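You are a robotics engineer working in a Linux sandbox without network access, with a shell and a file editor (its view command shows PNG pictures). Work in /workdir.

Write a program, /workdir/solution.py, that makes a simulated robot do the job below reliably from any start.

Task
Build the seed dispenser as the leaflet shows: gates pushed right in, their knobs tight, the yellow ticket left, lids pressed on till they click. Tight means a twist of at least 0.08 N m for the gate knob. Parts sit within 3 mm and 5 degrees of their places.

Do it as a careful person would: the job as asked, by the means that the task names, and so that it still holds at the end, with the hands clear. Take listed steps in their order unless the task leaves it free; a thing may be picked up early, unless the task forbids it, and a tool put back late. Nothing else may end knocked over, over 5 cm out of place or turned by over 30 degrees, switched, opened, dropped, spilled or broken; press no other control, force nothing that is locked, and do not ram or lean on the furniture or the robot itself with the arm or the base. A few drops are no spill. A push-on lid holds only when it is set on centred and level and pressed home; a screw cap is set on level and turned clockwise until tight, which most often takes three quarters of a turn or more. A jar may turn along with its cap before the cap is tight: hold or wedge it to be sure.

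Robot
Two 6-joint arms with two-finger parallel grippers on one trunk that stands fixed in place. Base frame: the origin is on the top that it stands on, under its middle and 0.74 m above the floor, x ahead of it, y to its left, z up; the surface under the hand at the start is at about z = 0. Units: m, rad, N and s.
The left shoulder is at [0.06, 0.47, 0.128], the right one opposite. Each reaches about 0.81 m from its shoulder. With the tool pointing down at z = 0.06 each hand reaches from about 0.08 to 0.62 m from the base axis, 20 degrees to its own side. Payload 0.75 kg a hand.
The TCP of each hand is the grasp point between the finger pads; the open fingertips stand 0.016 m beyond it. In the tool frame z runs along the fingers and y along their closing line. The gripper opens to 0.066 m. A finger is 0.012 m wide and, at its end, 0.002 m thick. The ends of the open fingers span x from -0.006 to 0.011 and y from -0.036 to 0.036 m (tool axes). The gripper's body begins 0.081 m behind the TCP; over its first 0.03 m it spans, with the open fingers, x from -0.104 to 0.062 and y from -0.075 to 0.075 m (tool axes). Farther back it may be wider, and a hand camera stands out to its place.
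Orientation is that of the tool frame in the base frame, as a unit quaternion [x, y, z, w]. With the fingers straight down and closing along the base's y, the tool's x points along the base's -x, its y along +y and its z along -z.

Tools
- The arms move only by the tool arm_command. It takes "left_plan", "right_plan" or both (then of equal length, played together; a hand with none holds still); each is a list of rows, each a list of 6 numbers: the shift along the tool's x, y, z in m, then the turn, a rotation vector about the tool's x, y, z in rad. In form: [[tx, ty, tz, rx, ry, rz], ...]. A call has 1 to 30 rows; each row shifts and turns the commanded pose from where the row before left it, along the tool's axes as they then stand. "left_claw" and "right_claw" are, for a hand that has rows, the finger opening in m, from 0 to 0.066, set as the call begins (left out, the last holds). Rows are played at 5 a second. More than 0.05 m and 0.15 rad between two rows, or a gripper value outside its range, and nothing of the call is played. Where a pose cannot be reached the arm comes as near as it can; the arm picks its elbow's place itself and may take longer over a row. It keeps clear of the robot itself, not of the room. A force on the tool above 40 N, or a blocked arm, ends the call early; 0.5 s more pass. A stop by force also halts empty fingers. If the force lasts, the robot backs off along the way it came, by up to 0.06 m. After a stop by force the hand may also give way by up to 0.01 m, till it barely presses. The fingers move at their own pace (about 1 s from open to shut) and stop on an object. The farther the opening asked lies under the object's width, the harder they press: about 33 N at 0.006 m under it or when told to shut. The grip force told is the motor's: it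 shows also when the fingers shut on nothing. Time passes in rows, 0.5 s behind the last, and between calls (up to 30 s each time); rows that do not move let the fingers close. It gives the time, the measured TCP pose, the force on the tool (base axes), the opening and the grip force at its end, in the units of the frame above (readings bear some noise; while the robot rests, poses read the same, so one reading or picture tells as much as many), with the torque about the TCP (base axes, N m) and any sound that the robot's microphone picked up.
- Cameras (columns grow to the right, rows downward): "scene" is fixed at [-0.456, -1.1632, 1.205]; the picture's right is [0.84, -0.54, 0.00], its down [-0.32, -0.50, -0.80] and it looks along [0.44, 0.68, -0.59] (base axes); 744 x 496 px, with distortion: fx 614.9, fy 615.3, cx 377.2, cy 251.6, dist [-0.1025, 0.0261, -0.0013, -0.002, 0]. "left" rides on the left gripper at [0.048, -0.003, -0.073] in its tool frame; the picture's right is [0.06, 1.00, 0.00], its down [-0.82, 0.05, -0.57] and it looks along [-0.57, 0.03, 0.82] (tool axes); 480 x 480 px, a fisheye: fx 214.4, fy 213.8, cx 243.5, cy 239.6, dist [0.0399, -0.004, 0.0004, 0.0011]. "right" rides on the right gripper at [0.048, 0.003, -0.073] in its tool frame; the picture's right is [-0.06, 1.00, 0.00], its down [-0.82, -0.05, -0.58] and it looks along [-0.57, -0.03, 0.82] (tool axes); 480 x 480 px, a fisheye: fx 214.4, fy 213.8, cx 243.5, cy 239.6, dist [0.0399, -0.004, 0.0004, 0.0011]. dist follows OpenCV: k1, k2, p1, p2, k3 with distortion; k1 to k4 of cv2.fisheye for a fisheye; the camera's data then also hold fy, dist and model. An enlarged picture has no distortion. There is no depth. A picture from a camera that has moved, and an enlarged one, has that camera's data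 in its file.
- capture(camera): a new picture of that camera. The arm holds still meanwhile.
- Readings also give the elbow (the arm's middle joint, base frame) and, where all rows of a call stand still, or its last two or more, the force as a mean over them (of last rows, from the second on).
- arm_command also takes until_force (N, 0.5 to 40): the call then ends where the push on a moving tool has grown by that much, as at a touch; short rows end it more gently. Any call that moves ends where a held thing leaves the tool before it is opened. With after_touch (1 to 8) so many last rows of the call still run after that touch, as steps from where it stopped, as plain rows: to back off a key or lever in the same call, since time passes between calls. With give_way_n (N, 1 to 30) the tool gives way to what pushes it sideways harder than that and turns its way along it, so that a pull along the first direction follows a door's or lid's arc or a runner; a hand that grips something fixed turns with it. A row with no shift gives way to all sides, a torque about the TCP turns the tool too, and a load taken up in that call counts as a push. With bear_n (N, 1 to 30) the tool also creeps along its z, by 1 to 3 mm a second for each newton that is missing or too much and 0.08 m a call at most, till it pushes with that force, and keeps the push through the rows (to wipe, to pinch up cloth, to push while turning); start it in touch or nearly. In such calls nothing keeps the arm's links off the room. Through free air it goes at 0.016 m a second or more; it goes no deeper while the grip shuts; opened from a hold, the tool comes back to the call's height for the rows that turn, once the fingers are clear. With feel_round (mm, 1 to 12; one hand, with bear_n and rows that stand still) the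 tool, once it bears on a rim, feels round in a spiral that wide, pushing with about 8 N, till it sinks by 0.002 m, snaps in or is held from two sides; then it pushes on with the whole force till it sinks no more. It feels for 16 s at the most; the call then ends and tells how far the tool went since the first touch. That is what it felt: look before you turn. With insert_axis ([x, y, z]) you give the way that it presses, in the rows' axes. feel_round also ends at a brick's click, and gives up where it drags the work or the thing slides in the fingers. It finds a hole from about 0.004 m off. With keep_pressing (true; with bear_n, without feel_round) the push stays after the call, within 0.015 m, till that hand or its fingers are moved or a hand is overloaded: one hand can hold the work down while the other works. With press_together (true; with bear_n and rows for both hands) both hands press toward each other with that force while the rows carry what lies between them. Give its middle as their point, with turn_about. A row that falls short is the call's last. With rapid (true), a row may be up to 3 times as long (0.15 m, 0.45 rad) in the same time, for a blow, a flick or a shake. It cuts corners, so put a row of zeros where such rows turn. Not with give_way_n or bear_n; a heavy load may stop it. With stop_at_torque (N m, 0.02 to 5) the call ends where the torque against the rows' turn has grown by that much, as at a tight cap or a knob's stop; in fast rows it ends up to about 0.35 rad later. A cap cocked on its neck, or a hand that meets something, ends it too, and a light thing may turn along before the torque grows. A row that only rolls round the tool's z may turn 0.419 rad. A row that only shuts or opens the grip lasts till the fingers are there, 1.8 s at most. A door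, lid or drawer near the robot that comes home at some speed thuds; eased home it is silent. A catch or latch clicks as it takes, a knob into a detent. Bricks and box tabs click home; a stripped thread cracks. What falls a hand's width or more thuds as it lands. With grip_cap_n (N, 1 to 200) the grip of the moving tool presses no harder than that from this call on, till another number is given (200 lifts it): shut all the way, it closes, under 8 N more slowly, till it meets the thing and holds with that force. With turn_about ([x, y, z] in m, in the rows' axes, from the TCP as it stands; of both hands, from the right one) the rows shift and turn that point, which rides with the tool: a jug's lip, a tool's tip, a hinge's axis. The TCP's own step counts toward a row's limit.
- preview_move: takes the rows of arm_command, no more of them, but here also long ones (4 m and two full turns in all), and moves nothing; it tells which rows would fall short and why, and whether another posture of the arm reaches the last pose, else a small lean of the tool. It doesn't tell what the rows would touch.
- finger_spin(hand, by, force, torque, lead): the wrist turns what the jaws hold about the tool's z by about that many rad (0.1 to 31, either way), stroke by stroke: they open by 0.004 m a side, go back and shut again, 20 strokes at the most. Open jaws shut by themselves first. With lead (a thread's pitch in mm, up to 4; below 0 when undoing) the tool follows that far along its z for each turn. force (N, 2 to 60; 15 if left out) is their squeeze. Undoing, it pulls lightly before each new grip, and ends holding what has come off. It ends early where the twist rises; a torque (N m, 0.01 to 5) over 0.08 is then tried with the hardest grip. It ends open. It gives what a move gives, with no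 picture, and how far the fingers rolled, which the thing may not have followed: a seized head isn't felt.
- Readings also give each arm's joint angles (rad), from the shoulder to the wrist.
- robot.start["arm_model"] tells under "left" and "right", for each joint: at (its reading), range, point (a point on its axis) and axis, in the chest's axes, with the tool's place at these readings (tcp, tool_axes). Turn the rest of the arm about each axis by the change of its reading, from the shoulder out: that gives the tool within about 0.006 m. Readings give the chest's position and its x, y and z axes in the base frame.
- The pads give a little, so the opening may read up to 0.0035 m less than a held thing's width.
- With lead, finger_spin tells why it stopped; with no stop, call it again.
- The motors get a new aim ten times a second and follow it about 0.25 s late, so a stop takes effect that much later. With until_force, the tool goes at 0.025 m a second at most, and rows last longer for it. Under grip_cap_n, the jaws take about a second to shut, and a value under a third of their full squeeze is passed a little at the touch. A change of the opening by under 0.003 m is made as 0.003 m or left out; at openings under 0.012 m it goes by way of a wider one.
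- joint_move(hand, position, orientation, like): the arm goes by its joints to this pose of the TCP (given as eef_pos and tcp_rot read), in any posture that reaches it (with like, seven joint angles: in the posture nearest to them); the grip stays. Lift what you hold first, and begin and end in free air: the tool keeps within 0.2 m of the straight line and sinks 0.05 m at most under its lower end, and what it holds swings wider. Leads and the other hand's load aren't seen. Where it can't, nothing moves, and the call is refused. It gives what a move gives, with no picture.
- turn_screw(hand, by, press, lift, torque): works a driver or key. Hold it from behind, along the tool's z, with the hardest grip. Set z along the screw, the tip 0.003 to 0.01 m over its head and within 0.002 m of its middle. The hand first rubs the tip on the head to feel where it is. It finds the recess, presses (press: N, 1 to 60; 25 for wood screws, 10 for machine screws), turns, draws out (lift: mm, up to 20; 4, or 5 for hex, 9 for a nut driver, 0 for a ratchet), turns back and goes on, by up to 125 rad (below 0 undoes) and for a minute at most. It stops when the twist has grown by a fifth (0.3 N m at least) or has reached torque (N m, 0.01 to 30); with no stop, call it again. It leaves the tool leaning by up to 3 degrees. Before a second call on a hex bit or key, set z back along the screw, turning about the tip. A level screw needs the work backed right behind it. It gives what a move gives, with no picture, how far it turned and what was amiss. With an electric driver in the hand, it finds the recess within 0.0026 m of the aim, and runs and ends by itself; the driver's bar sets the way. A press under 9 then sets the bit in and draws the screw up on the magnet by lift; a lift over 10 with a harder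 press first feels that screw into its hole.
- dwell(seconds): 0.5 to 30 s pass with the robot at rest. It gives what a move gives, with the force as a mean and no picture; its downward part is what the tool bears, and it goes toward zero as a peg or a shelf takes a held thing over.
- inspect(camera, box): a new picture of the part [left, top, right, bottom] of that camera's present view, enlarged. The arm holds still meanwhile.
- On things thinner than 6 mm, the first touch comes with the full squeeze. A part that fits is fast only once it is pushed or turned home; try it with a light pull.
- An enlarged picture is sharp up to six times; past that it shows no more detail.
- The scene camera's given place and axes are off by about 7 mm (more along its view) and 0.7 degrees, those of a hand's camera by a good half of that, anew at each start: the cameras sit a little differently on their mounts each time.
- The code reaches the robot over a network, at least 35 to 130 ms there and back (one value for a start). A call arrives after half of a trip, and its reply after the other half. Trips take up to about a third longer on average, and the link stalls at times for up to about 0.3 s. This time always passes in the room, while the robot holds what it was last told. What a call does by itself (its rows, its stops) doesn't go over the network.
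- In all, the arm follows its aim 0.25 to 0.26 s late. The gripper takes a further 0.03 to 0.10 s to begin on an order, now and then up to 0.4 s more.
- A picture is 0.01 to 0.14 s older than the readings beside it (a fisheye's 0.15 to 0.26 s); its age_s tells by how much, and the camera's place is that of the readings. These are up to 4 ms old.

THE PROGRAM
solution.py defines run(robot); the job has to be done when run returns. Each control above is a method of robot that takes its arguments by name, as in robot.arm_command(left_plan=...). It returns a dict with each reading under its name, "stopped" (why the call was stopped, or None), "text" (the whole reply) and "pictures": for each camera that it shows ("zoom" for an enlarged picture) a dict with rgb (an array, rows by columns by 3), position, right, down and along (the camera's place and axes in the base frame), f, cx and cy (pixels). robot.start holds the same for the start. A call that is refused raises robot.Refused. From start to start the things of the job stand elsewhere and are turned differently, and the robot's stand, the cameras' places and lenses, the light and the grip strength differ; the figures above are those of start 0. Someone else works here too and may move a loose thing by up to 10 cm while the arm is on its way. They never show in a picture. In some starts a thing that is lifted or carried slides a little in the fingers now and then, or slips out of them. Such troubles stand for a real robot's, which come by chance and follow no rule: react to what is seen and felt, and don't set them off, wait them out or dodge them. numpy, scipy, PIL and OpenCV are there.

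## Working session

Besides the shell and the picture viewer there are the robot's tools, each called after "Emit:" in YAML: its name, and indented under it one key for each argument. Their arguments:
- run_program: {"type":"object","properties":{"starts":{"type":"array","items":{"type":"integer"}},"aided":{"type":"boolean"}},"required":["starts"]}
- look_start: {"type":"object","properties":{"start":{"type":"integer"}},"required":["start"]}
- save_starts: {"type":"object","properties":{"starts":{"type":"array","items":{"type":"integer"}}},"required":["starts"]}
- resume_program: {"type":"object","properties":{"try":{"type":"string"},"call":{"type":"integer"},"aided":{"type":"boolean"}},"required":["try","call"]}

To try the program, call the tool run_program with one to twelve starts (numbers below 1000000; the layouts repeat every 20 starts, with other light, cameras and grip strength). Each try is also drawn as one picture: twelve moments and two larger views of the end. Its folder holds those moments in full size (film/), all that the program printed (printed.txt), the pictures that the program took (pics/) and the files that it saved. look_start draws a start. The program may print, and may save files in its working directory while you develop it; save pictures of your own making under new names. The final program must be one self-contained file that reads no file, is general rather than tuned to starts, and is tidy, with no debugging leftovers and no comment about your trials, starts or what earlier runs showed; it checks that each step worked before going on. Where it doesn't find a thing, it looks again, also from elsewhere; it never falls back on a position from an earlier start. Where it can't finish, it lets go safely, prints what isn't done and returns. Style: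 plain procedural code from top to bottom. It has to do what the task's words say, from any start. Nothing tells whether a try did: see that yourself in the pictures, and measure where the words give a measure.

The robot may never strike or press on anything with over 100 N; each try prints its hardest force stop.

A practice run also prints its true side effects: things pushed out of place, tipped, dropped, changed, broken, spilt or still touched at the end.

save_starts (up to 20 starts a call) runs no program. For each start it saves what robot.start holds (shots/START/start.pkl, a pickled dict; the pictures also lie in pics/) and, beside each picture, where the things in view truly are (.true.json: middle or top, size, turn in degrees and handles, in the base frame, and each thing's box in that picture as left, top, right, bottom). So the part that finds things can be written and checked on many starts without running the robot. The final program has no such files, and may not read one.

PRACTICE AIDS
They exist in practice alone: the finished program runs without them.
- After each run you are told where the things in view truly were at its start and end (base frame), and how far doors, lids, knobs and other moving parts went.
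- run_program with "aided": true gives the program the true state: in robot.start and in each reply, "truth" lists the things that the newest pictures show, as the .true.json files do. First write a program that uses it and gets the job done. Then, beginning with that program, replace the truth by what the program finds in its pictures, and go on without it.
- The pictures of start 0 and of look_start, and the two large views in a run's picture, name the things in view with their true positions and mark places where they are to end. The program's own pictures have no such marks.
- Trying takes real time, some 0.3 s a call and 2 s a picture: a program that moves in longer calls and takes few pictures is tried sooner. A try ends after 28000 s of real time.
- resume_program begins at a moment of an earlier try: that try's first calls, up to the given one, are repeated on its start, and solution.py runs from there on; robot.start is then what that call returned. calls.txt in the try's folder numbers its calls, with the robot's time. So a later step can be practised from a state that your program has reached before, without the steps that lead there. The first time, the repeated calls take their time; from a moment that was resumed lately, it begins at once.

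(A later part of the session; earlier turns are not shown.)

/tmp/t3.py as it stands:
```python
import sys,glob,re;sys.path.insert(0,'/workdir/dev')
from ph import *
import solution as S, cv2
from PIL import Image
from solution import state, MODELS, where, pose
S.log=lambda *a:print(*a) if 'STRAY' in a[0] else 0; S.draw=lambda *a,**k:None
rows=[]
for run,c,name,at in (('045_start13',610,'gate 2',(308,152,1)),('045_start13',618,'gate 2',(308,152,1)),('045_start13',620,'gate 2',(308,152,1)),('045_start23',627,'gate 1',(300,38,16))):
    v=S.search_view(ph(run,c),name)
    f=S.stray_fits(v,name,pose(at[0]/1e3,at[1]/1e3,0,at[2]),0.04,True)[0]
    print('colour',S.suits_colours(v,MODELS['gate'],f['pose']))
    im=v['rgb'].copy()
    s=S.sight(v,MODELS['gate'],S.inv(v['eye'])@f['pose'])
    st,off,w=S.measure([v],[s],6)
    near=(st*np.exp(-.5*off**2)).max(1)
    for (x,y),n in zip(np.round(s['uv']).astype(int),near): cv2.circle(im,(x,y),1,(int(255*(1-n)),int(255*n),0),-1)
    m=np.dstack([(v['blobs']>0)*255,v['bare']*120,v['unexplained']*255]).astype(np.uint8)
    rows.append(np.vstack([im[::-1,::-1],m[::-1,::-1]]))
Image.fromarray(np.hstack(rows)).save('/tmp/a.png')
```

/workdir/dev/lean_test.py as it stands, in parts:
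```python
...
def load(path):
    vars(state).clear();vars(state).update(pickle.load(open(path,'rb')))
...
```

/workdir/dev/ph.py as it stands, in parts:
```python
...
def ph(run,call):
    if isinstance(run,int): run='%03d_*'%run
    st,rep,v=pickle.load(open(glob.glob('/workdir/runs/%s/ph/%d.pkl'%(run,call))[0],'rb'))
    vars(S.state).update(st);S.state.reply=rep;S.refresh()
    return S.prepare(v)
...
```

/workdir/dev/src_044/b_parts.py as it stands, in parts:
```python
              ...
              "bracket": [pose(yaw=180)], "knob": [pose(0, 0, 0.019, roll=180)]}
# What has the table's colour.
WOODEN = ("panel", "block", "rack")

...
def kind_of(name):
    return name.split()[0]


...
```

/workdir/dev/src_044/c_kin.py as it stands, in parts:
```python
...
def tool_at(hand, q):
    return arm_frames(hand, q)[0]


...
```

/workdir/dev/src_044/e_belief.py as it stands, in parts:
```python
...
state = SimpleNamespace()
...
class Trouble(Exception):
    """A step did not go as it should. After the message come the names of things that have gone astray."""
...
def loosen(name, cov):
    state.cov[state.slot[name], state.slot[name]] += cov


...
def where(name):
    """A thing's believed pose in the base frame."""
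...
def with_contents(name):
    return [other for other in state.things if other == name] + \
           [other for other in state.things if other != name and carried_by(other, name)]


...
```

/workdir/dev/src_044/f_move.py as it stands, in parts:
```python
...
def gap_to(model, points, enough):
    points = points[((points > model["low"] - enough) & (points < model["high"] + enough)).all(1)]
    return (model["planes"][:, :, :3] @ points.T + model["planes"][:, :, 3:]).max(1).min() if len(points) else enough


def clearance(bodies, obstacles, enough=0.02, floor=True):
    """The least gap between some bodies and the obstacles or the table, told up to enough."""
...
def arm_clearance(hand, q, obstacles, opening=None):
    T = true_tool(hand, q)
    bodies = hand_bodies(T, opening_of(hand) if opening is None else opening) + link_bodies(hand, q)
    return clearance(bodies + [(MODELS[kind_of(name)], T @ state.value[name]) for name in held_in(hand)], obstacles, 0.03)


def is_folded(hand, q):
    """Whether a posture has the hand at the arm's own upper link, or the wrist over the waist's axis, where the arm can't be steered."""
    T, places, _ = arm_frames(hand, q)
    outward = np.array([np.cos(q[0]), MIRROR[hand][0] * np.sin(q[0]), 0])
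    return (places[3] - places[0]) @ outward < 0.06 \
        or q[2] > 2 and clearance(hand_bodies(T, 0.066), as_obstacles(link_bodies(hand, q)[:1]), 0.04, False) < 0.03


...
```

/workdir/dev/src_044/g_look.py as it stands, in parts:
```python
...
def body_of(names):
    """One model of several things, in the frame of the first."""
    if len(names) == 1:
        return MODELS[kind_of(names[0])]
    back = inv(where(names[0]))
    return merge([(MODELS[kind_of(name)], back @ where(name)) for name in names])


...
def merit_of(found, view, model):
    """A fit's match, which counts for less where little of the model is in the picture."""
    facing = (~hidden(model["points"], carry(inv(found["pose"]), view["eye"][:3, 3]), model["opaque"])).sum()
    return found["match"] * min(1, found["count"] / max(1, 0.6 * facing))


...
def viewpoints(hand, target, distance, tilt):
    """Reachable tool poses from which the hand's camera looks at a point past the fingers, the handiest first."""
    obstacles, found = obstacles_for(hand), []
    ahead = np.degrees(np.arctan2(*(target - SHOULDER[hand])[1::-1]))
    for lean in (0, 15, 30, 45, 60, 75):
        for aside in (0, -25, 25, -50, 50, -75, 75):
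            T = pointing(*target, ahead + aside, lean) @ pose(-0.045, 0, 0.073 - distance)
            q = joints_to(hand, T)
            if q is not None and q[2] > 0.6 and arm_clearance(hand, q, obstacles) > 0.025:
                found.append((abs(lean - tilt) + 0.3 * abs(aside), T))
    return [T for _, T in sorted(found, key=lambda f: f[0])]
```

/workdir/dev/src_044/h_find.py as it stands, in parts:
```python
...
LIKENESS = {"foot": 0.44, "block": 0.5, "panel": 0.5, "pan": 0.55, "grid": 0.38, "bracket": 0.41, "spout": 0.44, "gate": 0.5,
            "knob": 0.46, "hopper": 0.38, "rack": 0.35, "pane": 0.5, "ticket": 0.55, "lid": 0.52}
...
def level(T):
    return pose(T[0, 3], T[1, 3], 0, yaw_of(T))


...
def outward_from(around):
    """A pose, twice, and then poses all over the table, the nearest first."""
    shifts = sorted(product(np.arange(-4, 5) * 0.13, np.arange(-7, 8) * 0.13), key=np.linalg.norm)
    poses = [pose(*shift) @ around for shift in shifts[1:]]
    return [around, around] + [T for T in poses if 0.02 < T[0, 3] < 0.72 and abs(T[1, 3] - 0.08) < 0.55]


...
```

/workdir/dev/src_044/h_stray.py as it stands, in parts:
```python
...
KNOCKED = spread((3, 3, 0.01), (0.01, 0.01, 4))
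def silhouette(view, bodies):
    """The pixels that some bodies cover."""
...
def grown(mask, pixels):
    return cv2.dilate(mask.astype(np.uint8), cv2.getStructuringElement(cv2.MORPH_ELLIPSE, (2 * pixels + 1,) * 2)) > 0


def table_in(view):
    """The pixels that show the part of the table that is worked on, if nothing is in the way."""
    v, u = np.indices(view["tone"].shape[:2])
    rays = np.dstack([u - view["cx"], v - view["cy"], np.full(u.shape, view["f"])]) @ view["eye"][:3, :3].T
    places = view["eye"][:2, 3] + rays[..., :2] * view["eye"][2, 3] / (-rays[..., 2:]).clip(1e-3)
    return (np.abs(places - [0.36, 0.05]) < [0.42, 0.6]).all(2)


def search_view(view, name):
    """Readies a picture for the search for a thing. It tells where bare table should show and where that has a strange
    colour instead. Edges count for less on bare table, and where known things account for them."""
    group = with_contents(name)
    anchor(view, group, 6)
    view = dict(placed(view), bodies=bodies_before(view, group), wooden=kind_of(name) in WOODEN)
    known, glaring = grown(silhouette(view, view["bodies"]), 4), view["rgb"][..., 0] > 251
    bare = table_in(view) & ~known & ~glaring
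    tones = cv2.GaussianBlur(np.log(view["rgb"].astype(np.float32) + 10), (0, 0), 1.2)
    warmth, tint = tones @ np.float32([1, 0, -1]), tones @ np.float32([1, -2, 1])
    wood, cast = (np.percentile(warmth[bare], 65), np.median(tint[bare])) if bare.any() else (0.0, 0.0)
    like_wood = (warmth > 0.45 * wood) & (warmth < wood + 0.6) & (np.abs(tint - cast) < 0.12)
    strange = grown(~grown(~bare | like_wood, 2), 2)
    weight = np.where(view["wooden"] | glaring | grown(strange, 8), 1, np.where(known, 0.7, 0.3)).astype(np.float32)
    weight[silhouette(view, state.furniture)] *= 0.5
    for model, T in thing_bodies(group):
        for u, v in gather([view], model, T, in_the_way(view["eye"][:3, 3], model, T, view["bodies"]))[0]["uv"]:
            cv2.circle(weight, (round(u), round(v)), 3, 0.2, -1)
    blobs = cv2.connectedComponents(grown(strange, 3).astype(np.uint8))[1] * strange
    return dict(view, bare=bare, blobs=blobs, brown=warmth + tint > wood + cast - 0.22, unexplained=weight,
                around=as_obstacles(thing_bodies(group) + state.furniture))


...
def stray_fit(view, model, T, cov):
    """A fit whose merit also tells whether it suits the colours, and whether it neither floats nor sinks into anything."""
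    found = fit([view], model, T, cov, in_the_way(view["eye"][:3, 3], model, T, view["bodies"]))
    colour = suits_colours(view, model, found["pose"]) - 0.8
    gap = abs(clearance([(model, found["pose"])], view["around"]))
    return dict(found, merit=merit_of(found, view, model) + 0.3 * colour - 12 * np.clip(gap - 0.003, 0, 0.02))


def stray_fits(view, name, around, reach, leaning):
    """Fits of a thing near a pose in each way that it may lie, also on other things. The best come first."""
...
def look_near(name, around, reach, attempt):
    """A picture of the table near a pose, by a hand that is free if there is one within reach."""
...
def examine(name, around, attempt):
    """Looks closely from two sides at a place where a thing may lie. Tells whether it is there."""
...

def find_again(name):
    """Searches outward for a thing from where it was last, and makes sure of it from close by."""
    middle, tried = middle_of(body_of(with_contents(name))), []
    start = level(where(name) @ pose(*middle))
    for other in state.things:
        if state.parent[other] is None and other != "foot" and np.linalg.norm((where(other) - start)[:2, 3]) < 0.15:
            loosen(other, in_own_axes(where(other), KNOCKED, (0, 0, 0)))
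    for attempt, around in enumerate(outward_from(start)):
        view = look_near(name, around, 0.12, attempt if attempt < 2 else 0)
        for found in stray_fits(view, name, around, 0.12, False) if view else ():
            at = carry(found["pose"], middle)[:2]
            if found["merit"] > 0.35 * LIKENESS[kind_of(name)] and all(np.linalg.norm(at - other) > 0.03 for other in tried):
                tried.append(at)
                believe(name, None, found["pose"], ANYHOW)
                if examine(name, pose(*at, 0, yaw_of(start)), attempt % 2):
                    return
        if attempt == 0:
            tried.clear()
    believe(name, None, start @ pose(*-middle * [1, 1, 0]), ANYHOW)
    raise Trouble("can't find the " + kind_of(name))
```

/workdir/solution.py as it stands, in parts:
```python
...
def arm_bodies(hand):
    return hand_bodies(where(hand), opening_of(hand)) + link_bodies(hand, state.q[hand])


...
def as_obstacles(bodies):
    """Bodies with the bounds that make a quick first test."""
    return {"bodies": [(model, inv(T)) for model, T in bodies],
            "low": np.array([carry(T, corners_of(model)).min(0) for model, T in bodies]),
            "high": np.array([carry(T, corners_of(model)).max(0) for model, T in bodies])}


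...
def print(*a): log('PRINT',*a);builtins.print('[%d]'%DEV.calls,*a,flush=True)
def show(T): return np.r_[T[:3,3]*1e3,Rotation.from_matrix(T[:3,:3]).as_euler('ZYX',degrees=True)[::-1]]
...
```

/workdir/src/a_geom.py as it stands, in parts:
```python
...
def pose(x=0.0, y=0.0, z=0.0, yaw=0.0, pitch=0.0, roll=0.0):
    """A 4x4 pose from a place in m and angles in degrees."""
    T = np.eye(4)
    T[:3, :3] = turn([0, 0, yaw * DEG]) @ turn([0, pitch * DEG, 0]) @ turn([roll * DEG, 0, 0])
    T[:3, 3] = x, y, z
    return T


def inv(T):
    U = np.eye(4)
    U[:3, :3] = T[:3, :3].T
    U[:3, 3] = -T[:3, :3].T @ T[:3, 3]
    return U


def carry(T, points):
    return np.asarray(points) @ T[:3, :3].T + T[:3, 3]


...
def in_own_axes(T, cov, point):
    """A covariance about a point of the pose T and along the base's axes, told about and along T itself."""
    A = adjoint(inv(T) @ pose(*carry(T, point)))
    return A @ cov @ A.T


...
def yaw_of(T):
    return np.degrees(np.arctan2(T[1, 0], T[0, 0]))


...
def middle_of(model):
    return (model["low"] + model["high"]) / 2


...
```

View /tmp/a.png

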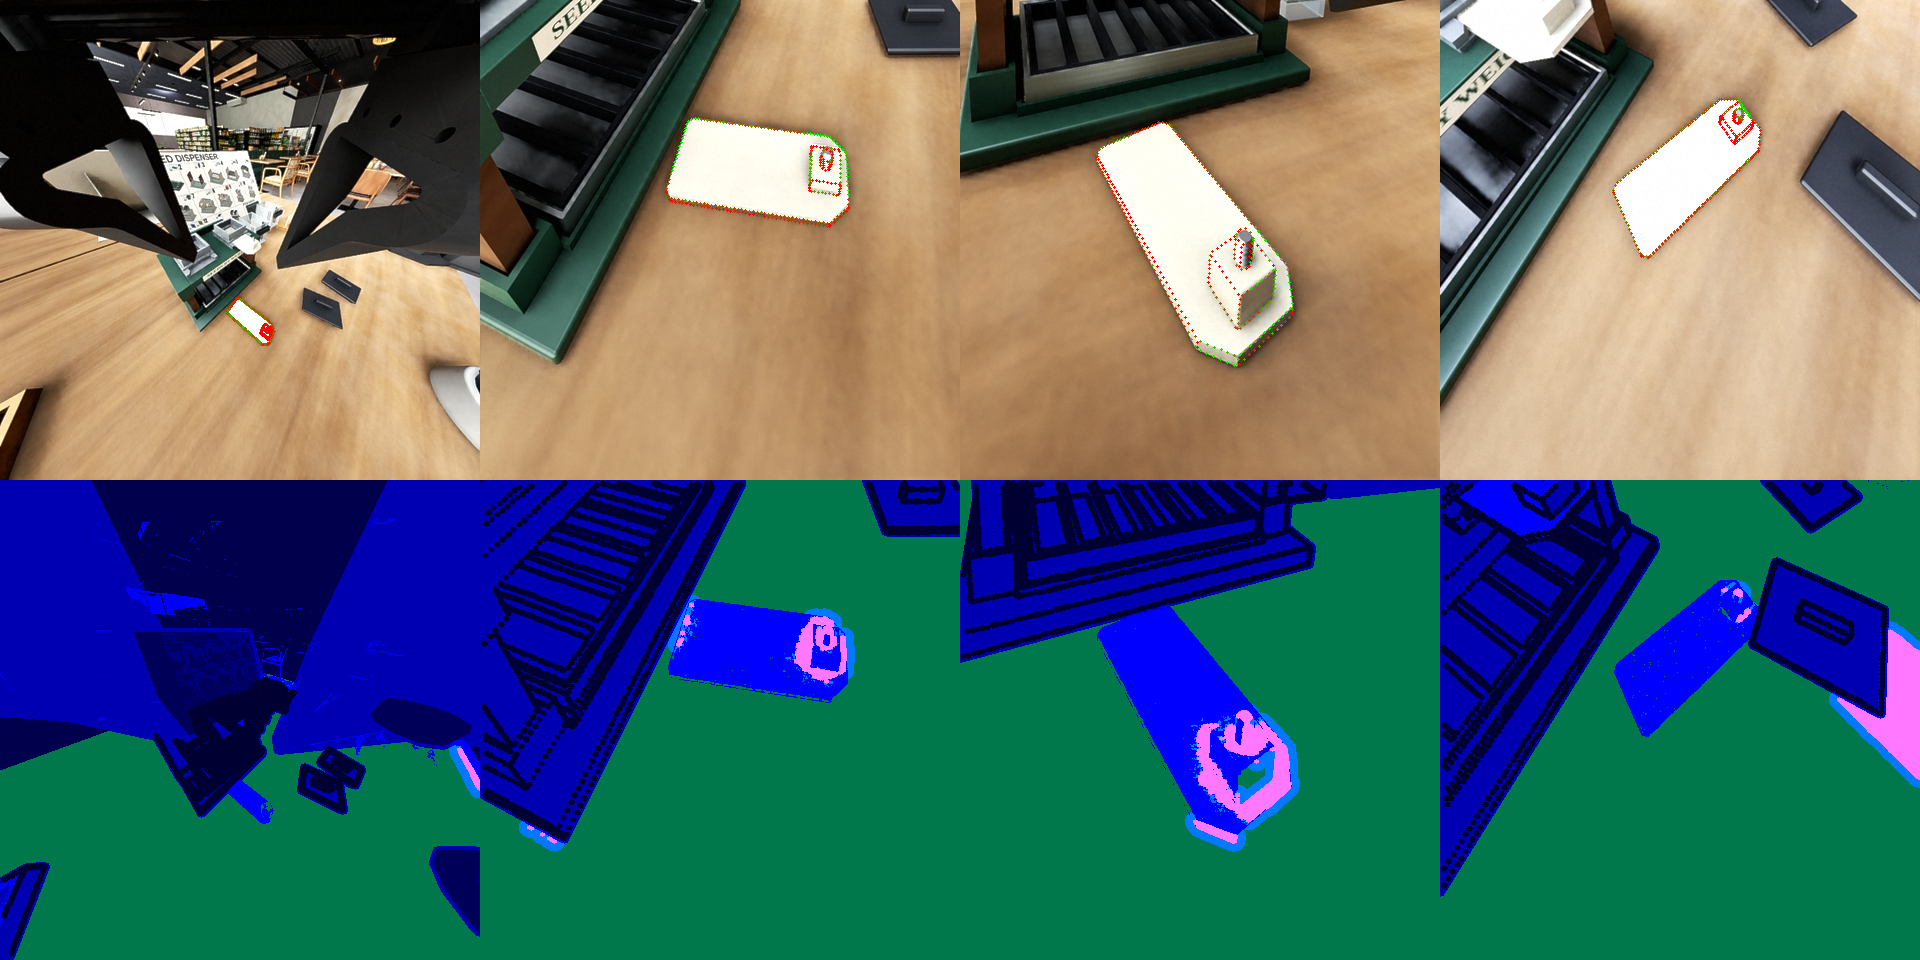

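```bash
cd /workdir && python - <<'E'
p='src/h_stray.py';s=open(p).read()
s=s.replace('''    known, glaring = grown(silhouette(view, view["bodies"]), 4), view["rgb"][..., 0] > 251
''','''    known, white = grown(silhouette(view, view["bodies"]), 4), view["rgb"][..., 2] > 205
    glaring = (view["rgb"][..., 0] > 251) & ~(white & (kind_of(name) in WHITE))
''')
s=s.replace('''view["wooden"] | glaring | grown(strange, 8)''','''view["wooden"] | grown(glaring | strange, 8)''')
open(p,'w').write(s)
p='src/b_parts.py';s=open(p).read()
s=s.replace('''# What has the table's colour.
WOODEN = ("panel", "block", "rack")''','''# What has the table's colour, and what is so white that it may glare.
WOODEN, WHITE = ("panel", "block", "rack"), ("gate",)''')
open(p,'w').write(s)
E
dev/go.sh - 0 99; python /tmp/t3.py;  grep -v "stops so far" runs/045_start23/log.txt | sed -n '/FOUND gate 1/,$p' | cut -c1-220 | grep "STRAY\|EXAM\|FOUND\|PRINT\|TRUTH" | tail -n +16 | head -60
```

```text
STRAY #1 gate 2 [308. 152.   1.] 0.04 ['0.58/0.60 [307. 152.  12.] [-3. -2. 11.]', '0.54/0.56 [311. 155.  23.] [ 2. 13.  7.]', '0.57/0.54 [309. 158.  16.] [-23.   5.   9.]']
colour 0.9035698545614808
STRAY #1 gate 2 [308. 152.   1.] 0.04 ['0.64/0.66 [307. 155.  13.] [-4.  2.  9.]', '0.59/0.62 [307. 157.  17.] [-2.  4.  9.]', '0.62/0.58 [307. 157.  13.] [-19.   2.   9.]']
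colour 0.9095015352139705
STRAY #1 gate 2 [308. 152.   1.] 0.04 ['0.57/0.60 [308. 151.  12.] [-1. -0. 11.]', '0.50/0.50 [304. 155.  21.] [ 2. -3. 12.]', '0.44/0.45 [303. 155.  20.] [-5.  3.  9.]']
colour 0.9019158563589101
STRAY #1 gate 1 [300.  38.  16.] 0.04 ['0.64/0.68 [300.  39.  14.] [-1. -1. 69.]', '0.49/0.52 [300.  38.  22.] [ 6. -3. 70.]', '0.51/0.52 [300.  44.  24.] [-6. 17. 67.]']
colour 0.9353135313531353
[648 1016s] STRAY #466 gate 1 [176. -26.  16.] 0.04 ['0.36/0.25 [188. -55.  34.] [-21. -25. -59.]', '0.23/0.20 [156. -52.  43.] [  21.  -34. -142.]', '0.20/0.15 [211. -12.  14.] [ -6.   1. -11.]']
[648 1016s] EXAMINE False
[650 1027s] STRAY #473 gate 1 [304. -56.  16.] 0.12 ['0.52/0.54 [301.  40.  14.] [-0.  1. 69.]', '0.45/0.44 [298.  31.  26.] [ 1.  0. 67.]', '0.27/0.21 [180.  13.  17.] [-2. -7. 71.]']
[653 1038s] STRAY #475 gate 1 [301.  40.  16.] 0.04 ['0.26/0.14 [300.  40.  15.] [-1.  1. 69.]', '0.16/0.03 [299.  40.  27.] [ 10. -16.  71.]', '0.12/-0.02 [302.  43.  29.] [15. 10. 67.]']
[653 1038s] EXAMINE False
[655 1043s] STRAY #482 gate 1 [304. 204.  16.] 0.12 ['0.12/0.01 [370. 105.  20.] [-3.  0. 96.]', '0.09/0.01 [361. 141.  39.] [-3.  1. 95.]', '0.11/0.00 [365. 151.  19.] [-3.  2. 93.]']
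[657 1049s] STRAY #489 gate 1 [434.  74.  16.] 0.12 ['0.04/-0.03 [399.  91.  34.] [0. 2. 5.]', '0.07/-0.06 [394.  91.  12.] [ 1. -2. -4.]', '0.00/-0.06 [424.  95.  34.] [0. 0. 5.]']
[660 1060s] STRAY #496 gate 1 [174. -56.  16.] 0.12 ['0.48/0.48 [300.  40.  15.] [-4.  1. 69.]', '0.39/0.34 [294.  32.  29.] [ 2.  3. 68.]', '0.26/0.21 [202. -11.  16.] [ 1. -3.  5.]']
[663 1070s] STRAY #503 gate 1 [174. 204.  16.] 0.12 ['0.22/0.05 [298.  82.  39.] [ 2.  9. 55.]', '0.22/0.00 [299.  83.  37.] [ 2. -3. 72.]', '0.13/-0.02 [280.  81.  18.] [ -1.  -4. -20.]']
[666 1080s] STRAY #510 gate 1 [434. -56.  16.] 0.12 ['0.43/0.36 [307.  31.  39.] [-9. -4. 67.]', '0.19/0.09 [316.  30.  14.] [ 1.  2. 37.]', '0.17/0.08 [313.  65.  18.] [-0. -7. 57.]']
[669 1090s] STRAY #517 gate 1 [434. 204.  16.] 0.12 ['0.13/-0.01 [369. 153.  31.] [-2.  0. 95.]', '0.11/-0.03 [371. 129.  31.] [-2. -0. 95.]', '0.04/-0.04 [403. 119.  34.] [-0.  3. 10.]']
[671 1097s] STRAY #524 gate 1 [44. 74. 16.] 0.12 ['0.26/0.18 [172. -27.  19.] [-2.  4. 74.]', '0.22/0.10 [164. -11.  38.] [-2.  1. 76.]', '0.35/-0.00 [ 26. -30.  15.] [-1. -1. 88.]']
[674 1106s] STRAY #531 gate 1 [ 304. -186.   16.] 0.12 ['0.15/0.08 [ 428. -264.   37.] [-0. -7. -1.]', '0.15/0.03 [ 430. -267.   17.] [-0.  1. -3.]', '0.15/-0.02 [ 421. -236.   35.] [ 2. -4. 89.]']
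[677 1114s] STRAY #538 gate 1 [304. 334.  16.] 0.12 ['0.13/0.06 [427. 406.  37.] [  1.   1. -12.]', '0.09/0.03 [427. 409.  35.] [  1.  -0. -27.]', '0.12/-0.02 [426. 402.  31.] [ 0.  0. -0.]']
[679 1121s] STRAY #541 gate 1 [564.  74.  16.] 0.12 ['0.48/0.44 [613. 101.  15.] [-11.   0.  90.]', '0.40/0.32 [613.  89.  16.] [-10.   5.  88.]', '0.35/0.32 [603. 102.  34.] [-10.  -0.  90.]']
[681 1125s] STRAY #542 gate 1 [613. 101.  16.] 0.04 ['0.55/0.46 [612. 100.  10.] [-9.  6. 89.]', '0.48/0.43 [611.  59.  17.] [-8.  3. 90.]', '0.38/0.39 [608. 106.  34.] [-48. -11. -92.]']
[683 1133s] STRAY #543 gate 1 [613. 101.  16.] 0.04 ['0.37/0.31 [611. 112.  31.] [ 1. 21. 89.]', '0.32/0.30 [611. 104.  18.] [ 1.  6. 89.]', '0.33/0.27 [611. 121.  32.] [ -0. -17. -91.]']
[683 1133s] EXAMINE True
[683 1133s] FOUND gate 1 [612. 102.   5.   0.   6.  90.]
[684 1133s] TRUTH gate 1 [612. 103.  18.] tilt 5 yaw 0 [{'centre': [0.4, 0.063, 0.147], 'yaw': -85.0, 'tilt': 0}]
[684 1133s] PRINT Trouble: no hand can take the gate.
[692 1150s] STRAY #546 gate 1 [612. 103.  90.] 0.12 ['0.54/0.50 [613. 101.  14.] [-10.   1.  90.]', '0.45/0.39 [606. 103.  33.] [-10.  -0.  91.]', '0.44/0.37 [613.  87.  14.] [-9.  3. 89.]']
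[694 1154s] STRAY #547 gate 1 [613. 101.  90.] 0.04 ['0.56/0.49 [612. 101.  11.] [-17.   2.  90.]', '0.48/0.47 [611. 102.  18.] [ 9.  2. 90.]', '0.53/0.45 [609. 102.  19.] [-20.   5.  89.]']
[696 1162s] STRAY #548 gate 1 [613. 101.  90.] 0.04 ['0.36/0.36 [612. 103.  15.] [ 0.  1. 91.]', '0.37/0.30 [611. 112.  31.] [ 1. 21. 89.]', '0.34/0.25 [609. 125.  49.] [-6. 46. 86.]']
[696 1162s] EXAMINE True
[696 1162s] FOUND gate 1 [612. 103.   0.   0.   0.  91.]
[697 1162s] TRUTH gate 1 [612. 103.  14.] tilt 0 yaw 0 [{'centre': [0.4, 0.063, 0.147], 'yaw': -85.0, 'tilt': 0}]
[697 1162s] PRINT Trouble: no hand can take the gate.
[705 1179s] STRAY #551 gate 1 [612. 103.  91.] 0.12 ['0.53/0.48 [613. 101.  14.] [-10.   1.  90.]', '0.45/0.38 [606. 103.  33.] [-10.  -1.  91.]', '0.44/0.35 [613.  86.  13.] [-10.   1.  90.]']
[707 1183s] STRAY #552 gate 1 [613. 101.  91.] 0.04 ['0.56/0.50 [612. 101.  12.] [-17.   2.  90.]', '0.47/0.46 [611. 102.  18.] [ 9.  2. 90.]', '0.47/0.39 [607. 104.  22.] [-20.   4.  89.]']
[709 1191s] STRAY #553 gate 1 [613. 101.  91.] 0.04 ['0.32/0.32 [611. 103.  17.] [ 0.  4. 90.]', '0.35/0.27 [611. 113.  31.] [ 1. 21. 89.]', '0.33/0.23 [609. 125.  48.] [-6. 46. 86.]']
[709 1191s] EXAMINE True
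[709 1191s] FOUND gate 1 [612. 102.   3.   0.   4.  90.]
[710 1191s] TRUTH gate 1 [612. 103.  17.] tilt 4 yaw 0 [{'centre': [0.4, 0.063, 0.147], 'yaw': -85.0, 'tilt': 0}]
[710 1191s] PRINT Trouble: no hand can take the gate.
[718 1208s] STRAY #556 gate 1 [612. 103.  90.] 0.12 ['0.53/0.48 [613. 101.  14.] [-10.   1.  90.]', '0.45/0.39 [606. 103.  33.] [-10.   0.  90.]', '0.43/0.35 [613.  86.  12.] [-10.   1.  90.]']
[720 1212s] STRAY #557 gate 1 [613. 101.  90.] 0.04 ['0.57/0.50 [612. 101.  11.] [-17.   2.  90.]', '0.48/0.47 [611. 102.  18.] [ 9.  3. 90.]', '0.53/0.46 [609. 102.  18.] [-20.   5.  89.]']
[722 1221s] STRAY #558 gate 1 [613. 101.  90.] 0.04 ['0.33/0.33 [611. 103.  17.] [ 0.  4. 90.]', '0.35/0.29 [611. 113.  31.] [ 1. 21. 89.]', '0.39/0.25 [611.  63.  22.] [-5. 28. 88.]']
[722 1221s] EXAMINE True
[722 1221s] FOUND gate 1 [612. 102.   4.   0.   4.  90.]
[723 1221s] TRUTH gate 1 [612. 103.  17.] tilt 4 yaw 0 [{'centre': [0.4, 0.063, 0.147], 'yaw': -85.0, 'tilt': 0}]
[723 1221s] PRINT Trouble: no hand can take the gate.
[731 1238s] STRAY #561 gate 1 [612. 103.  90.] 0.12 ['0.53/0.49 [612. 101.  14.] [-10.   1.  90.]', '0.46/0.39 [605. 103.  32.] [-10.  -1.  91.]', '0.47/0.37 [613.  40.  14.] [-8.  0. 91.]']
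[733 1241s] STRAY #562 gate 1 [612. 101.  90.] 0.04 ['0.57/0.51 [613. 101.  12.] [-17.   2.  90.]', '0.47/0.46 [612. 101.  19.] [ 9.  3. 90.]', '0.55/0.42 [599.  98.  32.] [68. 11. 87.]']
[735 1250s] STRAY #563 gate 1 [612. 101.  90.] 0.04 ['0.34/0.32 [613. 104.  12.] [-0. -2. 91.]', '0.35/0.28 [611. 114.  32.] [ 1. 21. 89.]', '0.34/0.25 [609. 128.  50.] [-6. 45. 86.]']
[735 1250s] EXAMINE True
[735 1250s] FOUND gate 1 [613. 104.   0.   0.   0.  91.]
[736 1250s] TRUTH gate 1 [613. 104.  14.] tilt 0 yaw 0 [{'centre': [0.4, 0.063, 0.147], 'yaw': -85.0, 'tilt': 0}]
[736 1250s] PRINT Trouble: no hand can take the gate.
[744 1266s] STRAY #566 gate 1 [613. 104.  91.] 0.12 ['0.52/0.48 [613. 101.  13.] [-10.   1.  90.]', '0.45/0.39 [605. 103.  33.] [-10.  -0.  91.]', '0.41/0.33 [613.  87.  14.] [-10.   4.  89.]']
[746 1270s] STRAY #567 gate 1 [613. 101.  91.] 0.04 ['0.57/0.50 [612. 101.  11.] [-17.   2.  90.]', '0.48/0.47 [612. 102.  18.] [ 9.  3. 90.]', '0.49/0.39 [610.  90.  17.] [-17.   5.  89.]']
[748 1279s] STRAY #568 gate 1 [613. 101.  91.] 0.04 ['0.31/0.31 [612. 105.  14.] [ 0. -1. 89.]', '0.34/0.28 [611. 112.  31.] [ 1. 22. 89.]', '0.35/0.25 [609. 127.  49.] [-6. 46. 86.]']
[748 1279s] EXAMINE True
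[748 1279s] FOUND gate 1 [612. 105.   0.   0.   0.  91.]
[749 1279s] TRUTH gate 1 [612. 105.  13.] tilt 0 yaw 0 [{'centre': [0.4, 0.063, 0.147], 'yaw': -85.0, 'tilt': 0}]
[749 1279s] PRINT Trouble: no hand can take the gate.
[757 1295s] STRAY #571 gate 1 [612. 105.  91.] 0.12 ['0.52/0.48 [612. 101.  14.] [-10.   1.  90.]', '0.45/0.39 [605. 103.  33.] [-9. -1. 91.]', '0.41/0.35 [612.  87.  15.] [-10.   1.  90.]']
[759 1299s] STRAY #572 gate 1 [612. 101.  91.] 0.04 ['0.56/0.50 [612. 101.  11.] [-17.   2.  90.]', '0.47/0.46 [612. 102.  18.] [ 9.  3. 90.]', '0.48/0.39 [607. 113.  26.] [ 19. -13. -94.]']
[761 1308s] STRAY #573 gate 1 [612. 101.  91.] 0.04 ['0.35/0.33 [613. 103.  13.] [-0. -2. 91.]', '0.37/0.30 [612. 109.  30.] [ 1. 22. 89.]', '0.32/0.25 [610. 129.  45.] [-5. 48. 86.]']
[761 1308s] EXAMINE True
```

```bash
cd /workdir && python - <<'E'
p='src/h_stray.py';s=open(p).read()
s=s.replace('''def table_in(view):
    """The pixels that show the part of the table that is worked on, if nothing is in the way."""
    v, u = np.indices(view["tone"].shape[:2])
    rays = np.dstack([u - view["cx"], v - view["cy"], np.full(u.shape, view["f"])]) @ view["eye"][:3, :3].T
    places = view["eye"][:2, 3] + rays[..., :2] * view["eye"][2, 3] / (-rays[..., 2:]).clip(1e-3)
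    return (np.abs(places - [0.36, 0.05]) < [0.42, 0.6]).all(2)
''','''def in_work_area(places):
    return (np.abs(places - [0.37, 0.05]) < [0.41, 0.6]).all(-1)


def table_in(view):
    """The pixels that show the part of the table that is worked on, if nothing is in the way."""
    v, u = np.indices(view["tone"].shape[:2])
    rays = np.dstack([u - view["cx"], v - view["cy"], np.full(u.shape, view["f"])]) @ view["eye"][:3, :3].T
    return in_work_area(view["eye"][:2, 3] + rays[..., :2] * view["eye"][2, 3] / (-rays[..., 2:]).clip(1e-3))
''')
s=s.replace('''    gap = abs(clearance([(model, found["pose"])], view["around"]))
    return dict(found, merit=merit_of(found, view, model) + 0.3 * colour - 12 * np.clip(gap - 0.003, 0, 0.02))
''','''    gap, middle = abs(clearance([(model, found["pose"])], view["around"])), carry(found["pose"], [middle_of(model)])
    possible = in_work_area(middle[0, :2]) and all(gap_to(other, carry(inv(U), middle), 0.01) > 0 for other, U in state.furniture)
    return dict(found, merit=possible * (merit_of(found, view, model) + 0.3 * colour - 12 * np.clip(gap - 0.003, 0, 0.02)))
''')
a=s.index('def find_again')
s=s[:a]+'''def find_again(name):
    """Searches outward for a thing from where it was last, and makes sure of it from close by."""
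    model, tried = body_of(with_contents(name)), []
    start = level(where(name) @ pose(*middle_of(model)))
    for other in state.things:
        if state.parent[other] is None and other != "foot" and np.linalg.norm((where(other) - start)[:2, 3]) < 0.15:
            loosen(other, in_own_axes(where(other), KNOCKED, (0, 0, 0)))
    for attempt, around in enumerate(outward_from(start)):
        view = look_near(name, around, 0.12, attempt if attempt < 2 else 0)
        for found in stray_fits(view, name, around, 0.12, False) if view else ():
            at = carry(found["pose"], middle_of(model))[:2]
            if found["merit"] > 0.35 * LIKENESS[kind_of(name)] and all(np.linalg.norm(at - other) > 0.03 for other in tried):
                tried.append(at)
                state.keep_out = [(model, found["pose"])]
                there = examine(name, pose(*at, 0, yaw_of(start)), attempt % 2)
                state.keep_out = []
                if there:
                    return
        if attempt == 0:
            tried.clear()
    raise Trouble("can't find the " + kind_of(name))


'''
open(p,'w').write(s)
p='src/g_look.py';s=open(p).read()
s=s.replace('''            if q is not None and q[2] > 0.6 and arm_clearance(hand, q, obstacles) > 0.025:''','''            if q is not None and q[2] > 0.6 and not is_folded(hand, q) and arm_clearance(hand, q, obstacles) > 0.025:''')
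open(p,'w').write(s)
E
grep -v "stops so far" runs/045_start14/log.txt | sed -n '/DROPPED spout/,$p' | cut -c1-250 | grep -v "accept\|support\| mv " | head -90
```

```text
[363 488s] DROPPED spout 2 from [306.  10. 163.  -2.  -0.  -4.] opening 0.0577
[366 492s] PRINT Trouble: forced drop of spout 2.
[366 492s] RECOVER {'left': (['spout 2'], 0.0), 'right': ([], 0.066)} set()
[366 492s] CHECKPOINT trouble call 366 real 851 cpu 76
[372 498s] FIND AGAIN spout 2 [300.  12.   0.   0.   0.  -4.]
[375 507s] STRAY #248 spout 2 [295.  12.  -4.] 0.12 ['0.59/0.62 [351. -25.  44.] [11. 68. 36.]', '0.58/0.61 [354. -25.  31.] [ 3. 73. 29.]', '0.52/0.54 [355. -20.  31.] [-68.  -0. -65.]']
[377 516s] STRAY #252 spout 2 [351. -25.  -4.] 0.04 ['0.75/0.78 [354. -26.  31.] [ 1. 73. 26.]', '0.68/0.71 [353. -21.  27.] [-73.   0. -65.]', '0.67/0.70 [357. -29.  26.] [ 73.  -3. 116.]']
[379 529s] STRAY #255 spout 2 [351. -25.  -4.] 0.04 ['0.45/0.45 [353. -26.  31.] [ 0. 73. 25.]', '0.37/0.36 [357. -30.  26.] [ 73.  -0. 115.]', '0.33/0.31 [349. -27.  35.] [-1. 72. 24.]']
[379 529s] EXAMINE True
[379 529s] FOUND spout 2 [327. -38.  17.   0.  73.  25.]
[379 529s] CHECKPOINT found spout 2 call 379 real 940 cpu 103
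[380 529s]    > capture taken
[380 529s] TRUTH spout 2 [353. -26.  31.] tilt 73 yaw -65 [{'centre': [0.357, -0.025, 0.031], 'yaw': -65.0, 'tilt': 74}]
[380 529s] STEP spout -1
[380 529s]   PLAN spout 2 inf cpu 105
[380 529s] MAKE ROOM spout 2
[380 529s]   PLAN spout 2 12.0 right grip [ 0.  0. 17.] yaw 0 tilt 100 False cpu 106
[380 529s]   PLAN spout 1 0.1 right grip [ 0.  0. 59.] yaw 0 tilt 0 True cpu 108
[380 529s] GRASP right spout 1 grip [ 0.  0. 59.] yaw 0 tilt 0 [ 307. -108.   -0.    0.   -0.   -5.]
[390 556s]   opening 47.8 grip 33.3
[392 558s]   in hand [-0.8  0.  -1.  -0.2  0.  -0.2]
[392 558s]   PLAN spout 1 0.7 right held False cpu 110
[392 558s] PUT right spout 1 [ 120. -155.    0.    0.    0.   90.]
[394 563s] DROPPED spout 1 from [ 232. -123.   57.    0.   -0.   26.] opening 0.0577
[397 567s] PRINT Trouble: forced drop of spout 1.
[397 567s] RECOVER {'left': ([], 0.066), 'right': (['spout 1'], 0.0)} set()
[397 567s] CHECKPOINT trouble call 397 real 1002 cpu 111
[405 576s] FIND AGAIN spout 1 [ 231. -124.    0.    0.    0.   26.]
[407 578s] STRAY #266 spout 1 [ 227. -126.   26.] 0.12 ['0.56/0.56 [ 252. -121.   32.] [ 2. -7. 13.]', '0.55/0.51 [ 261. -119.   33.] [  -1.    7. -167.]', '0.54/0.51 [ 256. -115.   33.] [  7.   1. -78.]']
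[409 586s] STRAY #271 spout 1 [ 252. -121.   26.] 0.04 ['0.61/0.63 [ 250. -121.   32.] [ 0. -0. 13.]', '0.57/0.55 [ 254. -115.   32.] [  1.   1. -77.]', '0.57/0.55 [ 260. -119.   32.] [  -1.    1. -167.]']
[411 599s] STRAY #275 spout 1 [ 252. -121.   26.] 0.04 ['0.71/0.75 [ 250. -122.   32.] [ 0.  0. 13.]', '0.64/0.66 [ 260. -120.   32.] [  -0.   -0. -167.]', '0.57/0.57 [ 256. -126.   32.] [  0.  -0. 103.]']
[411 599s] EXAMINE True
[411 599s] FOUND spout 1 [ 255. -121.    0.    0.    0.   13.]
[411 599s] CHECKPOINT found spout 1 call 411 real 1077 cpu 136
[412 599s]    > capture taken
[412 599s] TRUTH spout 1 [ 250. -122.   32.] tilt 0 yaw -77 [{'centre': [0.255, -0.121, 0.032], 'yaw': -77.0, 'tilt': 0}]
[412 599s] STEP spout -1
[412 599s]   PLAN spout 2 13.0 right grip [ 0.  0. 17.] yaw 0 tilt 100 False cpu 137
[412 599s] GRASP right spout 2 grip [ 0.  0. 17.] yaw 0 tilt 100 [327. -38.  17.   0.  73.  25.]
[422 624s]   opening 35.0 grip 32.9
[424 626s]   in hand [ 0.7  0.  -1.2  0.6  0.2  0.6]
[424 626s]   PLAN spout 2 10.6 right held False cpu 139
[424 626s] PUT right spout 2 [120. 111.  17.   0.  74.  90.]
[426 632s]   in hand [-0.5 -0.1 -0.6  0.8  2.2  0.8]
[434 640s]   PLAN spout 2 4.5 left grip [ 0.  0. 61.] yaw 0 tilt 30 True cpu 141
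[435 647s] GRASP left spout 2 grip [ 0.  0. 61.] yaw 0 tilt 30 [119. 111.  18.  -0.  73.  90.]
[438 652s]    > arm_command left hand out of reach, approached as far as the arm can: row 2 (row 2: the arm would meet the robot's body; short by 0.006 m and 0.0 rad)
[438 653s] PRINT Trouble: the left arm was stopped: out of reach.
[438 653s] RECOVER {'left': ([], 0.066), 'right': ([], 0.0541)} set()
[438 653s] CHECKPOINT trouble call 438 real 1150 cpu 141
[439 653s] PRINT Trouble: it found no way there; nothing moved.
[439 653s] RECOVER {'left': ([], 0.066), 'right': ([], 0.0541)} set()
[439 653s] CHECKPOINT trouble call 439 real 1150 cpu 141
[445 661s] STEP spout -1
[445 661s]   PLAN spout 2 4.5 left grip [ 0.  0. 61.] yaw 0 tilt 30 True cpu 142
[445 661s] GRASP left spout 2 grip [ 0.  0. 61.] yaw 0 tilt 30 [119. 112.  18.   0.  74.  90.]
[448 664s]    > arm_command left hand out of reach, approached as far as the arm can: row 2 (row 2: the arm would meet the robot's body; short by 0.006 m and 0.0 rad)
[448 666s] PRINT Trouble: the left arm was stopped: out of reach.
[448 666s] RECOVER {'left': ([], 0.066), 'right': ([], 0.0541)} set()
[448 666s] CHECKPOINT trouble call 448 real 1166 cpu 142
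[449 666s] PRINT Trouble: it found no way there; nothing moved.
[449 666s] RECOVER {'left': ([], 0.066), 'right': ([], 0.0541)} set()
[449 666s] CHECKPOINT trouble call 449 real 1166 cpu 142
[455 674s] STEP spout -1
[455 674s]   PLAN spout 2 4.6 left grip [ 0.  0. 61.] yaw 0 tilt 30 True cpu 143
[455 674s] GRASP left spout 2 grip [ 0.  0. 61.] yaw 0 tilt 30 [120. 112.  18.   0.  74.  91.]
[458 677s]    > arm_command left hand out of reach, approached as far as the arm can: row 2 (row 2: the arm would meet the robot's body; short by 0.006 m and 0.0 rad)
[458 678s] PRINT Trouble: the left arm was stopped: out of reach.
[458 678s] RECOVER {'left': ([], 0.066), 'right': ([], 0.0541)} set()
[458 678s] CHECKPOINT trouble call 458 real 1181 cpu 144
[465 687s] STEP spout -1
[465 687s]   PLAN spout 2 4.6 left grip [ 0.  0. 61.] yaw 0 tilt 30 True cpu 144
[465 687s] GRASP left spout 2 grip [ 0.  0. 61.] yaw 0 tilt 30 [120. 112.  18.   0.  74.  91.]
[468 690s]    > arm_command left hand out of reach, approached as far as the arm can: row 1 (row 1: the arm would meet the robot's body; short by 0.004 m and 0.0 rad)
[468 691s] PRINT Trouble: the left arm was stopped: out of reach.
[468 691s] RECOVER {'left': ([], 0.066), 'right': ([], 0.0541)} set()
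[468 691s] CHECKPOINT trouble call 468 real 1196 cpu 145
[469 691s] PRINT Trouble: it found no way there; nothing moved.
[470 696s] PRINT Not done: the right spout.
[470 696s] PRINT Not done: the left spout.
[470 696s] PRINT Not done: the right gate.
[470 696s] PRINT Not done: the left gate.
[470 696s] PRINT Not done: the right hopper.
[470 696s] PRINT Not done: the left hopper.
[470 696s] PRINT 5 of 11 parts are mounted.
[470 696s] PRINT END mounted 5 real 1201 cpu 145
```

```bash
cd /workdir && dev/go.sh - 0 99; cat > /tmp/t4.py <<'E'
import sys,glob,re,pickle;sys.path.insert(0,'/workdir/dev')
from ph import *
import solution as S, cv2
from solution import *
v=ph('045_start14',437)
print(show(where('left')),state.q['left'])
T=where('left')
for nm,(m,U) in zip(('f1','f2','palm','l1','l2'),arm_bodies('left')):
    print(nm,[round(clearance([(m,U)],as_obstacles([f]),0.1,False)*1e3) for f in state.furniture])
print('folded',is_folded('left',state.q['left']))
mv=pickle.load(open('/workdir/runs/045_start14/moves.pkl','rb'))
for m in mv:
    if 430<m[0]<446: print(m[0],m[1],m[3],show(tool_at(m[1],m[3])))
E
python /tmp/t4.py; sed -n 436,439p runs/045_start14/calls.txt | cut -c1-400; ls runs/045_start14 runs/045_start14/film; grep -l "meet the robot" runs/*/log.txt; cat src/c_kin.py | sed -n 1,87p
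```

```text
[0] [ 120.27  221.84   82.29 -179.94  -43.14  -90.2 ] [ 1.03 -0.56  2.8   1.11  0.4   1.78]
[0] f1 [100, 80, 100, 100]
[0] f2 [100, 100, 100, 100]
[0] palm [100, 21, 100, 100]
[0] l1 [100, 59, 100, 100]
[0] l2 [100, 100, 100, 100]
[0] folded False
[0] 431 right [ 1.44  0.65  1.34  0.16  0.64 -0.24] [121.21 129.99  37.   177.9   30.39 -90.75]
[0] 432 right [ 1.44  0.65  1.34  0.16  0.64 -0.24] [121.21 129.99  37.   177.9   30.39 -90.75]
[0] 433 right [ 1.43  0.53  1.41  0.16  0.69 -0.24] [122.51 108.83  77.58 178.06  30.35 -90.49]
[0] 435 right [ 0.5  -0.46  1.92  0.04  1.66  0.49] [ 252.72 -355.4   257.71  177.14    0.27 -179.19]
[0] 436 left [ 1.03 -0.56  2.8   1.11  0.4   1.78] [127.7  219.06  88.47 174.4  -45.08 -80.98]
[0] 440 left [ 1.06 -0.54  2.8   1.17  0.35  1.77] [130.01 216.49  83.68 173.99 -44.88 -78.66]
[0] 441 left [ 1.06 -0.53  2.8   1.17  0.35  1.77] [130.2  216.17  83.55 174.08 -44.89 -78.62]
[0] 442 left [ 0.95 -0.76  2.8   0.82  0.57  2.08] [125.14 243.18 110.38 172.98 -44.63 -78.35]
[0] 443 left [ 0.95 -0.89  2.57  0.58  0.86  2.4 ] [120.09 243.87 190.49 172.54 -44.74 -79.53]
[0] 444 right [ 0.49 -0.46  1.92  0.03  1.66  0.49] [ 253.18 -359.49  256.81  177.6     0.29  179.88]
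[0] 445 right [ 0.49 -0.46  1.92  0.04  1.66  0.49] [ 253.2  -359.62  256.72  177.58    0.25  179.82]
436 651.6 s arm_command
437 651.6 s inspect
438 652.8 s arm_command
439 654.0 s arm_command
runs/045_start14:
calls.txt
ck
film
film.png
log.txt
moves.pkl
ov
ph
pics
printed.txt
solution.py

runs/045_start14/film:
00_0s.png
01_22s.png
02_72s.png
03_97s.png
04_129s.png
05_169s.png
06_242s.png
07_298s.png
08_368s.png
09_459s.png
10_610s.png
11_696s.png
runs/034_start7/log.txt
runs/040_start84/log.txt
runs/045_start14/log.txt
# ---------------------------------------------------------------- the arms' kinematics

HANDS = ("left", "right")
SHOULDER = {"left": np.array([0.06, 0.47, 0.128]), "right": np.array([0.06, -0.47, 0.128])}
MIRROR = {"left": np.array([-1, 1, 1, -1, 1, -1]), "right": np.ones(6)}
UPPER_ARM, FOREARM, WRIST = np.array([0.05955, 0, 0.3]), 0.3, 0.1997
LINKS = np.array([[0, 0, 0], [0, 0, 0], UPPER_ARM, [0, 0, FOREARM], [0, 0, 0], [0, 0, 0]])
AXES = np.eye(3)[[2, 1, 1, 2, 1, 2]]
LOWEST = np.array([-2.95, -1.75, 0.45, -2.95, -1.75, -2.95])
HIGHEST = np.array([2.95, 1.17, 2.9, 2.95, 2.14, 2.95])


def arm_frames(hand, q):
    """The tool's pose at the joint angles q, and the place and axis of each joint."""
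    R, at = np.eye(3), SHOULDER[hand]
    places, axes = [], []
    for link, axis, sign, angle in zip(LINKS, AXES, MIRROR[hand], q):
        at = at + R @ link
        places.append(at)
        axes.append(R @ axis * sign)
        R = R @ turn(axis * sign * angle)
    T = np.eye(4)
    T[:3, :3], T[:3, 3] = R, at + WRIST * R[:, 2]
    return T, np.array(places), np.array(axes)


def tool_at(hand, q):
    return arm_frames(hand, q)[0]


def jacobian(hand, q):
    """How the tool moves (base axes) with each joint."""
    T, places, axes = arm_frames(hand, q)
    return np.vstack([np.cross(axes, T[:3, 3] - places).T, axes.T])


def postures(hand, T):
    """The joint angles that put the tool at each of the poses T with the wrist bent down; nan where there are none."""
    x, y, z = (T[:, :3, 3] - WRIST * T[:, :3, 2] - SHOULDER[hand]).T
    upper, lean = np.linalg.norm(UPPER_ARM), np.arctan2(UPPER_ARM[0], UPPER_ARM[2])
    cosine = (x * x + y * y + z * z - upper ** 2 - FOREARM ** 2) / (2 * upper * FOREARM)
    bend, waist = np.arccos(cosine.clip(-1, 1)), np.arctan2(y, x)
    shoulder = np.arctan2(np.hypot(x, y), z) - np.arctan2(FOREARM * np.sin(bend), upper + FOREARM * cosine) - lean
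    c, s, down, out = np.cos(waist), np.sin(waist), np.cos(shoulder + bend + lean), np.sin(shoulder + bend + lean)
    M = np.array([[c * down, s * down, -out], [-s, c, 0 * c], [c * out, s * out, down]]).transpose(2, 0, 1) @ T[:, :3, :3]
    q = MIRROR[hand] * np.array([waist, shoulder, bend + lean, np.arctan2(M[:, 1, 2], M[:, 0, 2]),
                                 np.arccos(M[:, 2, 2].clip(-1, 1)), np.arctan2(M[:, 2, 1], -M[:, 2, 0])]).T
    q[(np.abs(cosine) > 1) | (q < LOWEST).any(1) | (q > HIGHEST).any(1) | (q[:, 4] < 0.25) | (np.hypot(x, y) < 0.08)] = np.nan
    return q


def joints_for(hand, T):
    q = postures(hand, T[None])[0]
    return None if np.isnan(q[0]) else q


def read_joints(reply, hand):
    """The joint angles of a reply, refined by its finer reading of the tool's place."""
    q = np.array(reply[hand + "_joint angles"])[[0, 1, 3, 4, 5, 6]]
    J = jacobian(hand, q)[:3]
    miss = reply[hand + "_eef_pos"] - tool_at(hand, q)[:3, 3]
    return q + J.T @ np.linalg.solve(J @ J.T + 0.01 * np.eye(3), miss)


def camera_pose(picture):
    u, _, v = np.linalg.svd(np.c_[picture["right"], picture["down"], picture["along"]])
    C = np.eye(4)
    C[:3, :3], C[:3, 3] = u @ v, picture["position"]
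    return C


def pointing(x, y, z, yaw=0.0, tilt=0.0):
    """A tool pose with the fingers down, closing along y and the camera in front, turned by yaw and
    then tilted about the closing line so that the fingers point away from the camera's side."""
    return pose(x, y, z, yaw, 180 - tilt)


def weight_on_joints(hand, q):
    """Roughly the torque that the arm's own weight puts on each joint."""
    T, places, axes = arm_frames(hand, q)
    torque = np.zeros(6)
    for weight, at, joints in ((8, places[1:3].mean(0), 2), (7, places[2:4].mean(0), 3), (9, places[3] + 0.07 * T[:3, 2], 6)):
        arm = at - places[:joints]
        torque[:joints] += weight * (arm[:, 0] * axes[:joints, 1] - arm[:, 1] * axes[:joints, 0])
    return torque
```

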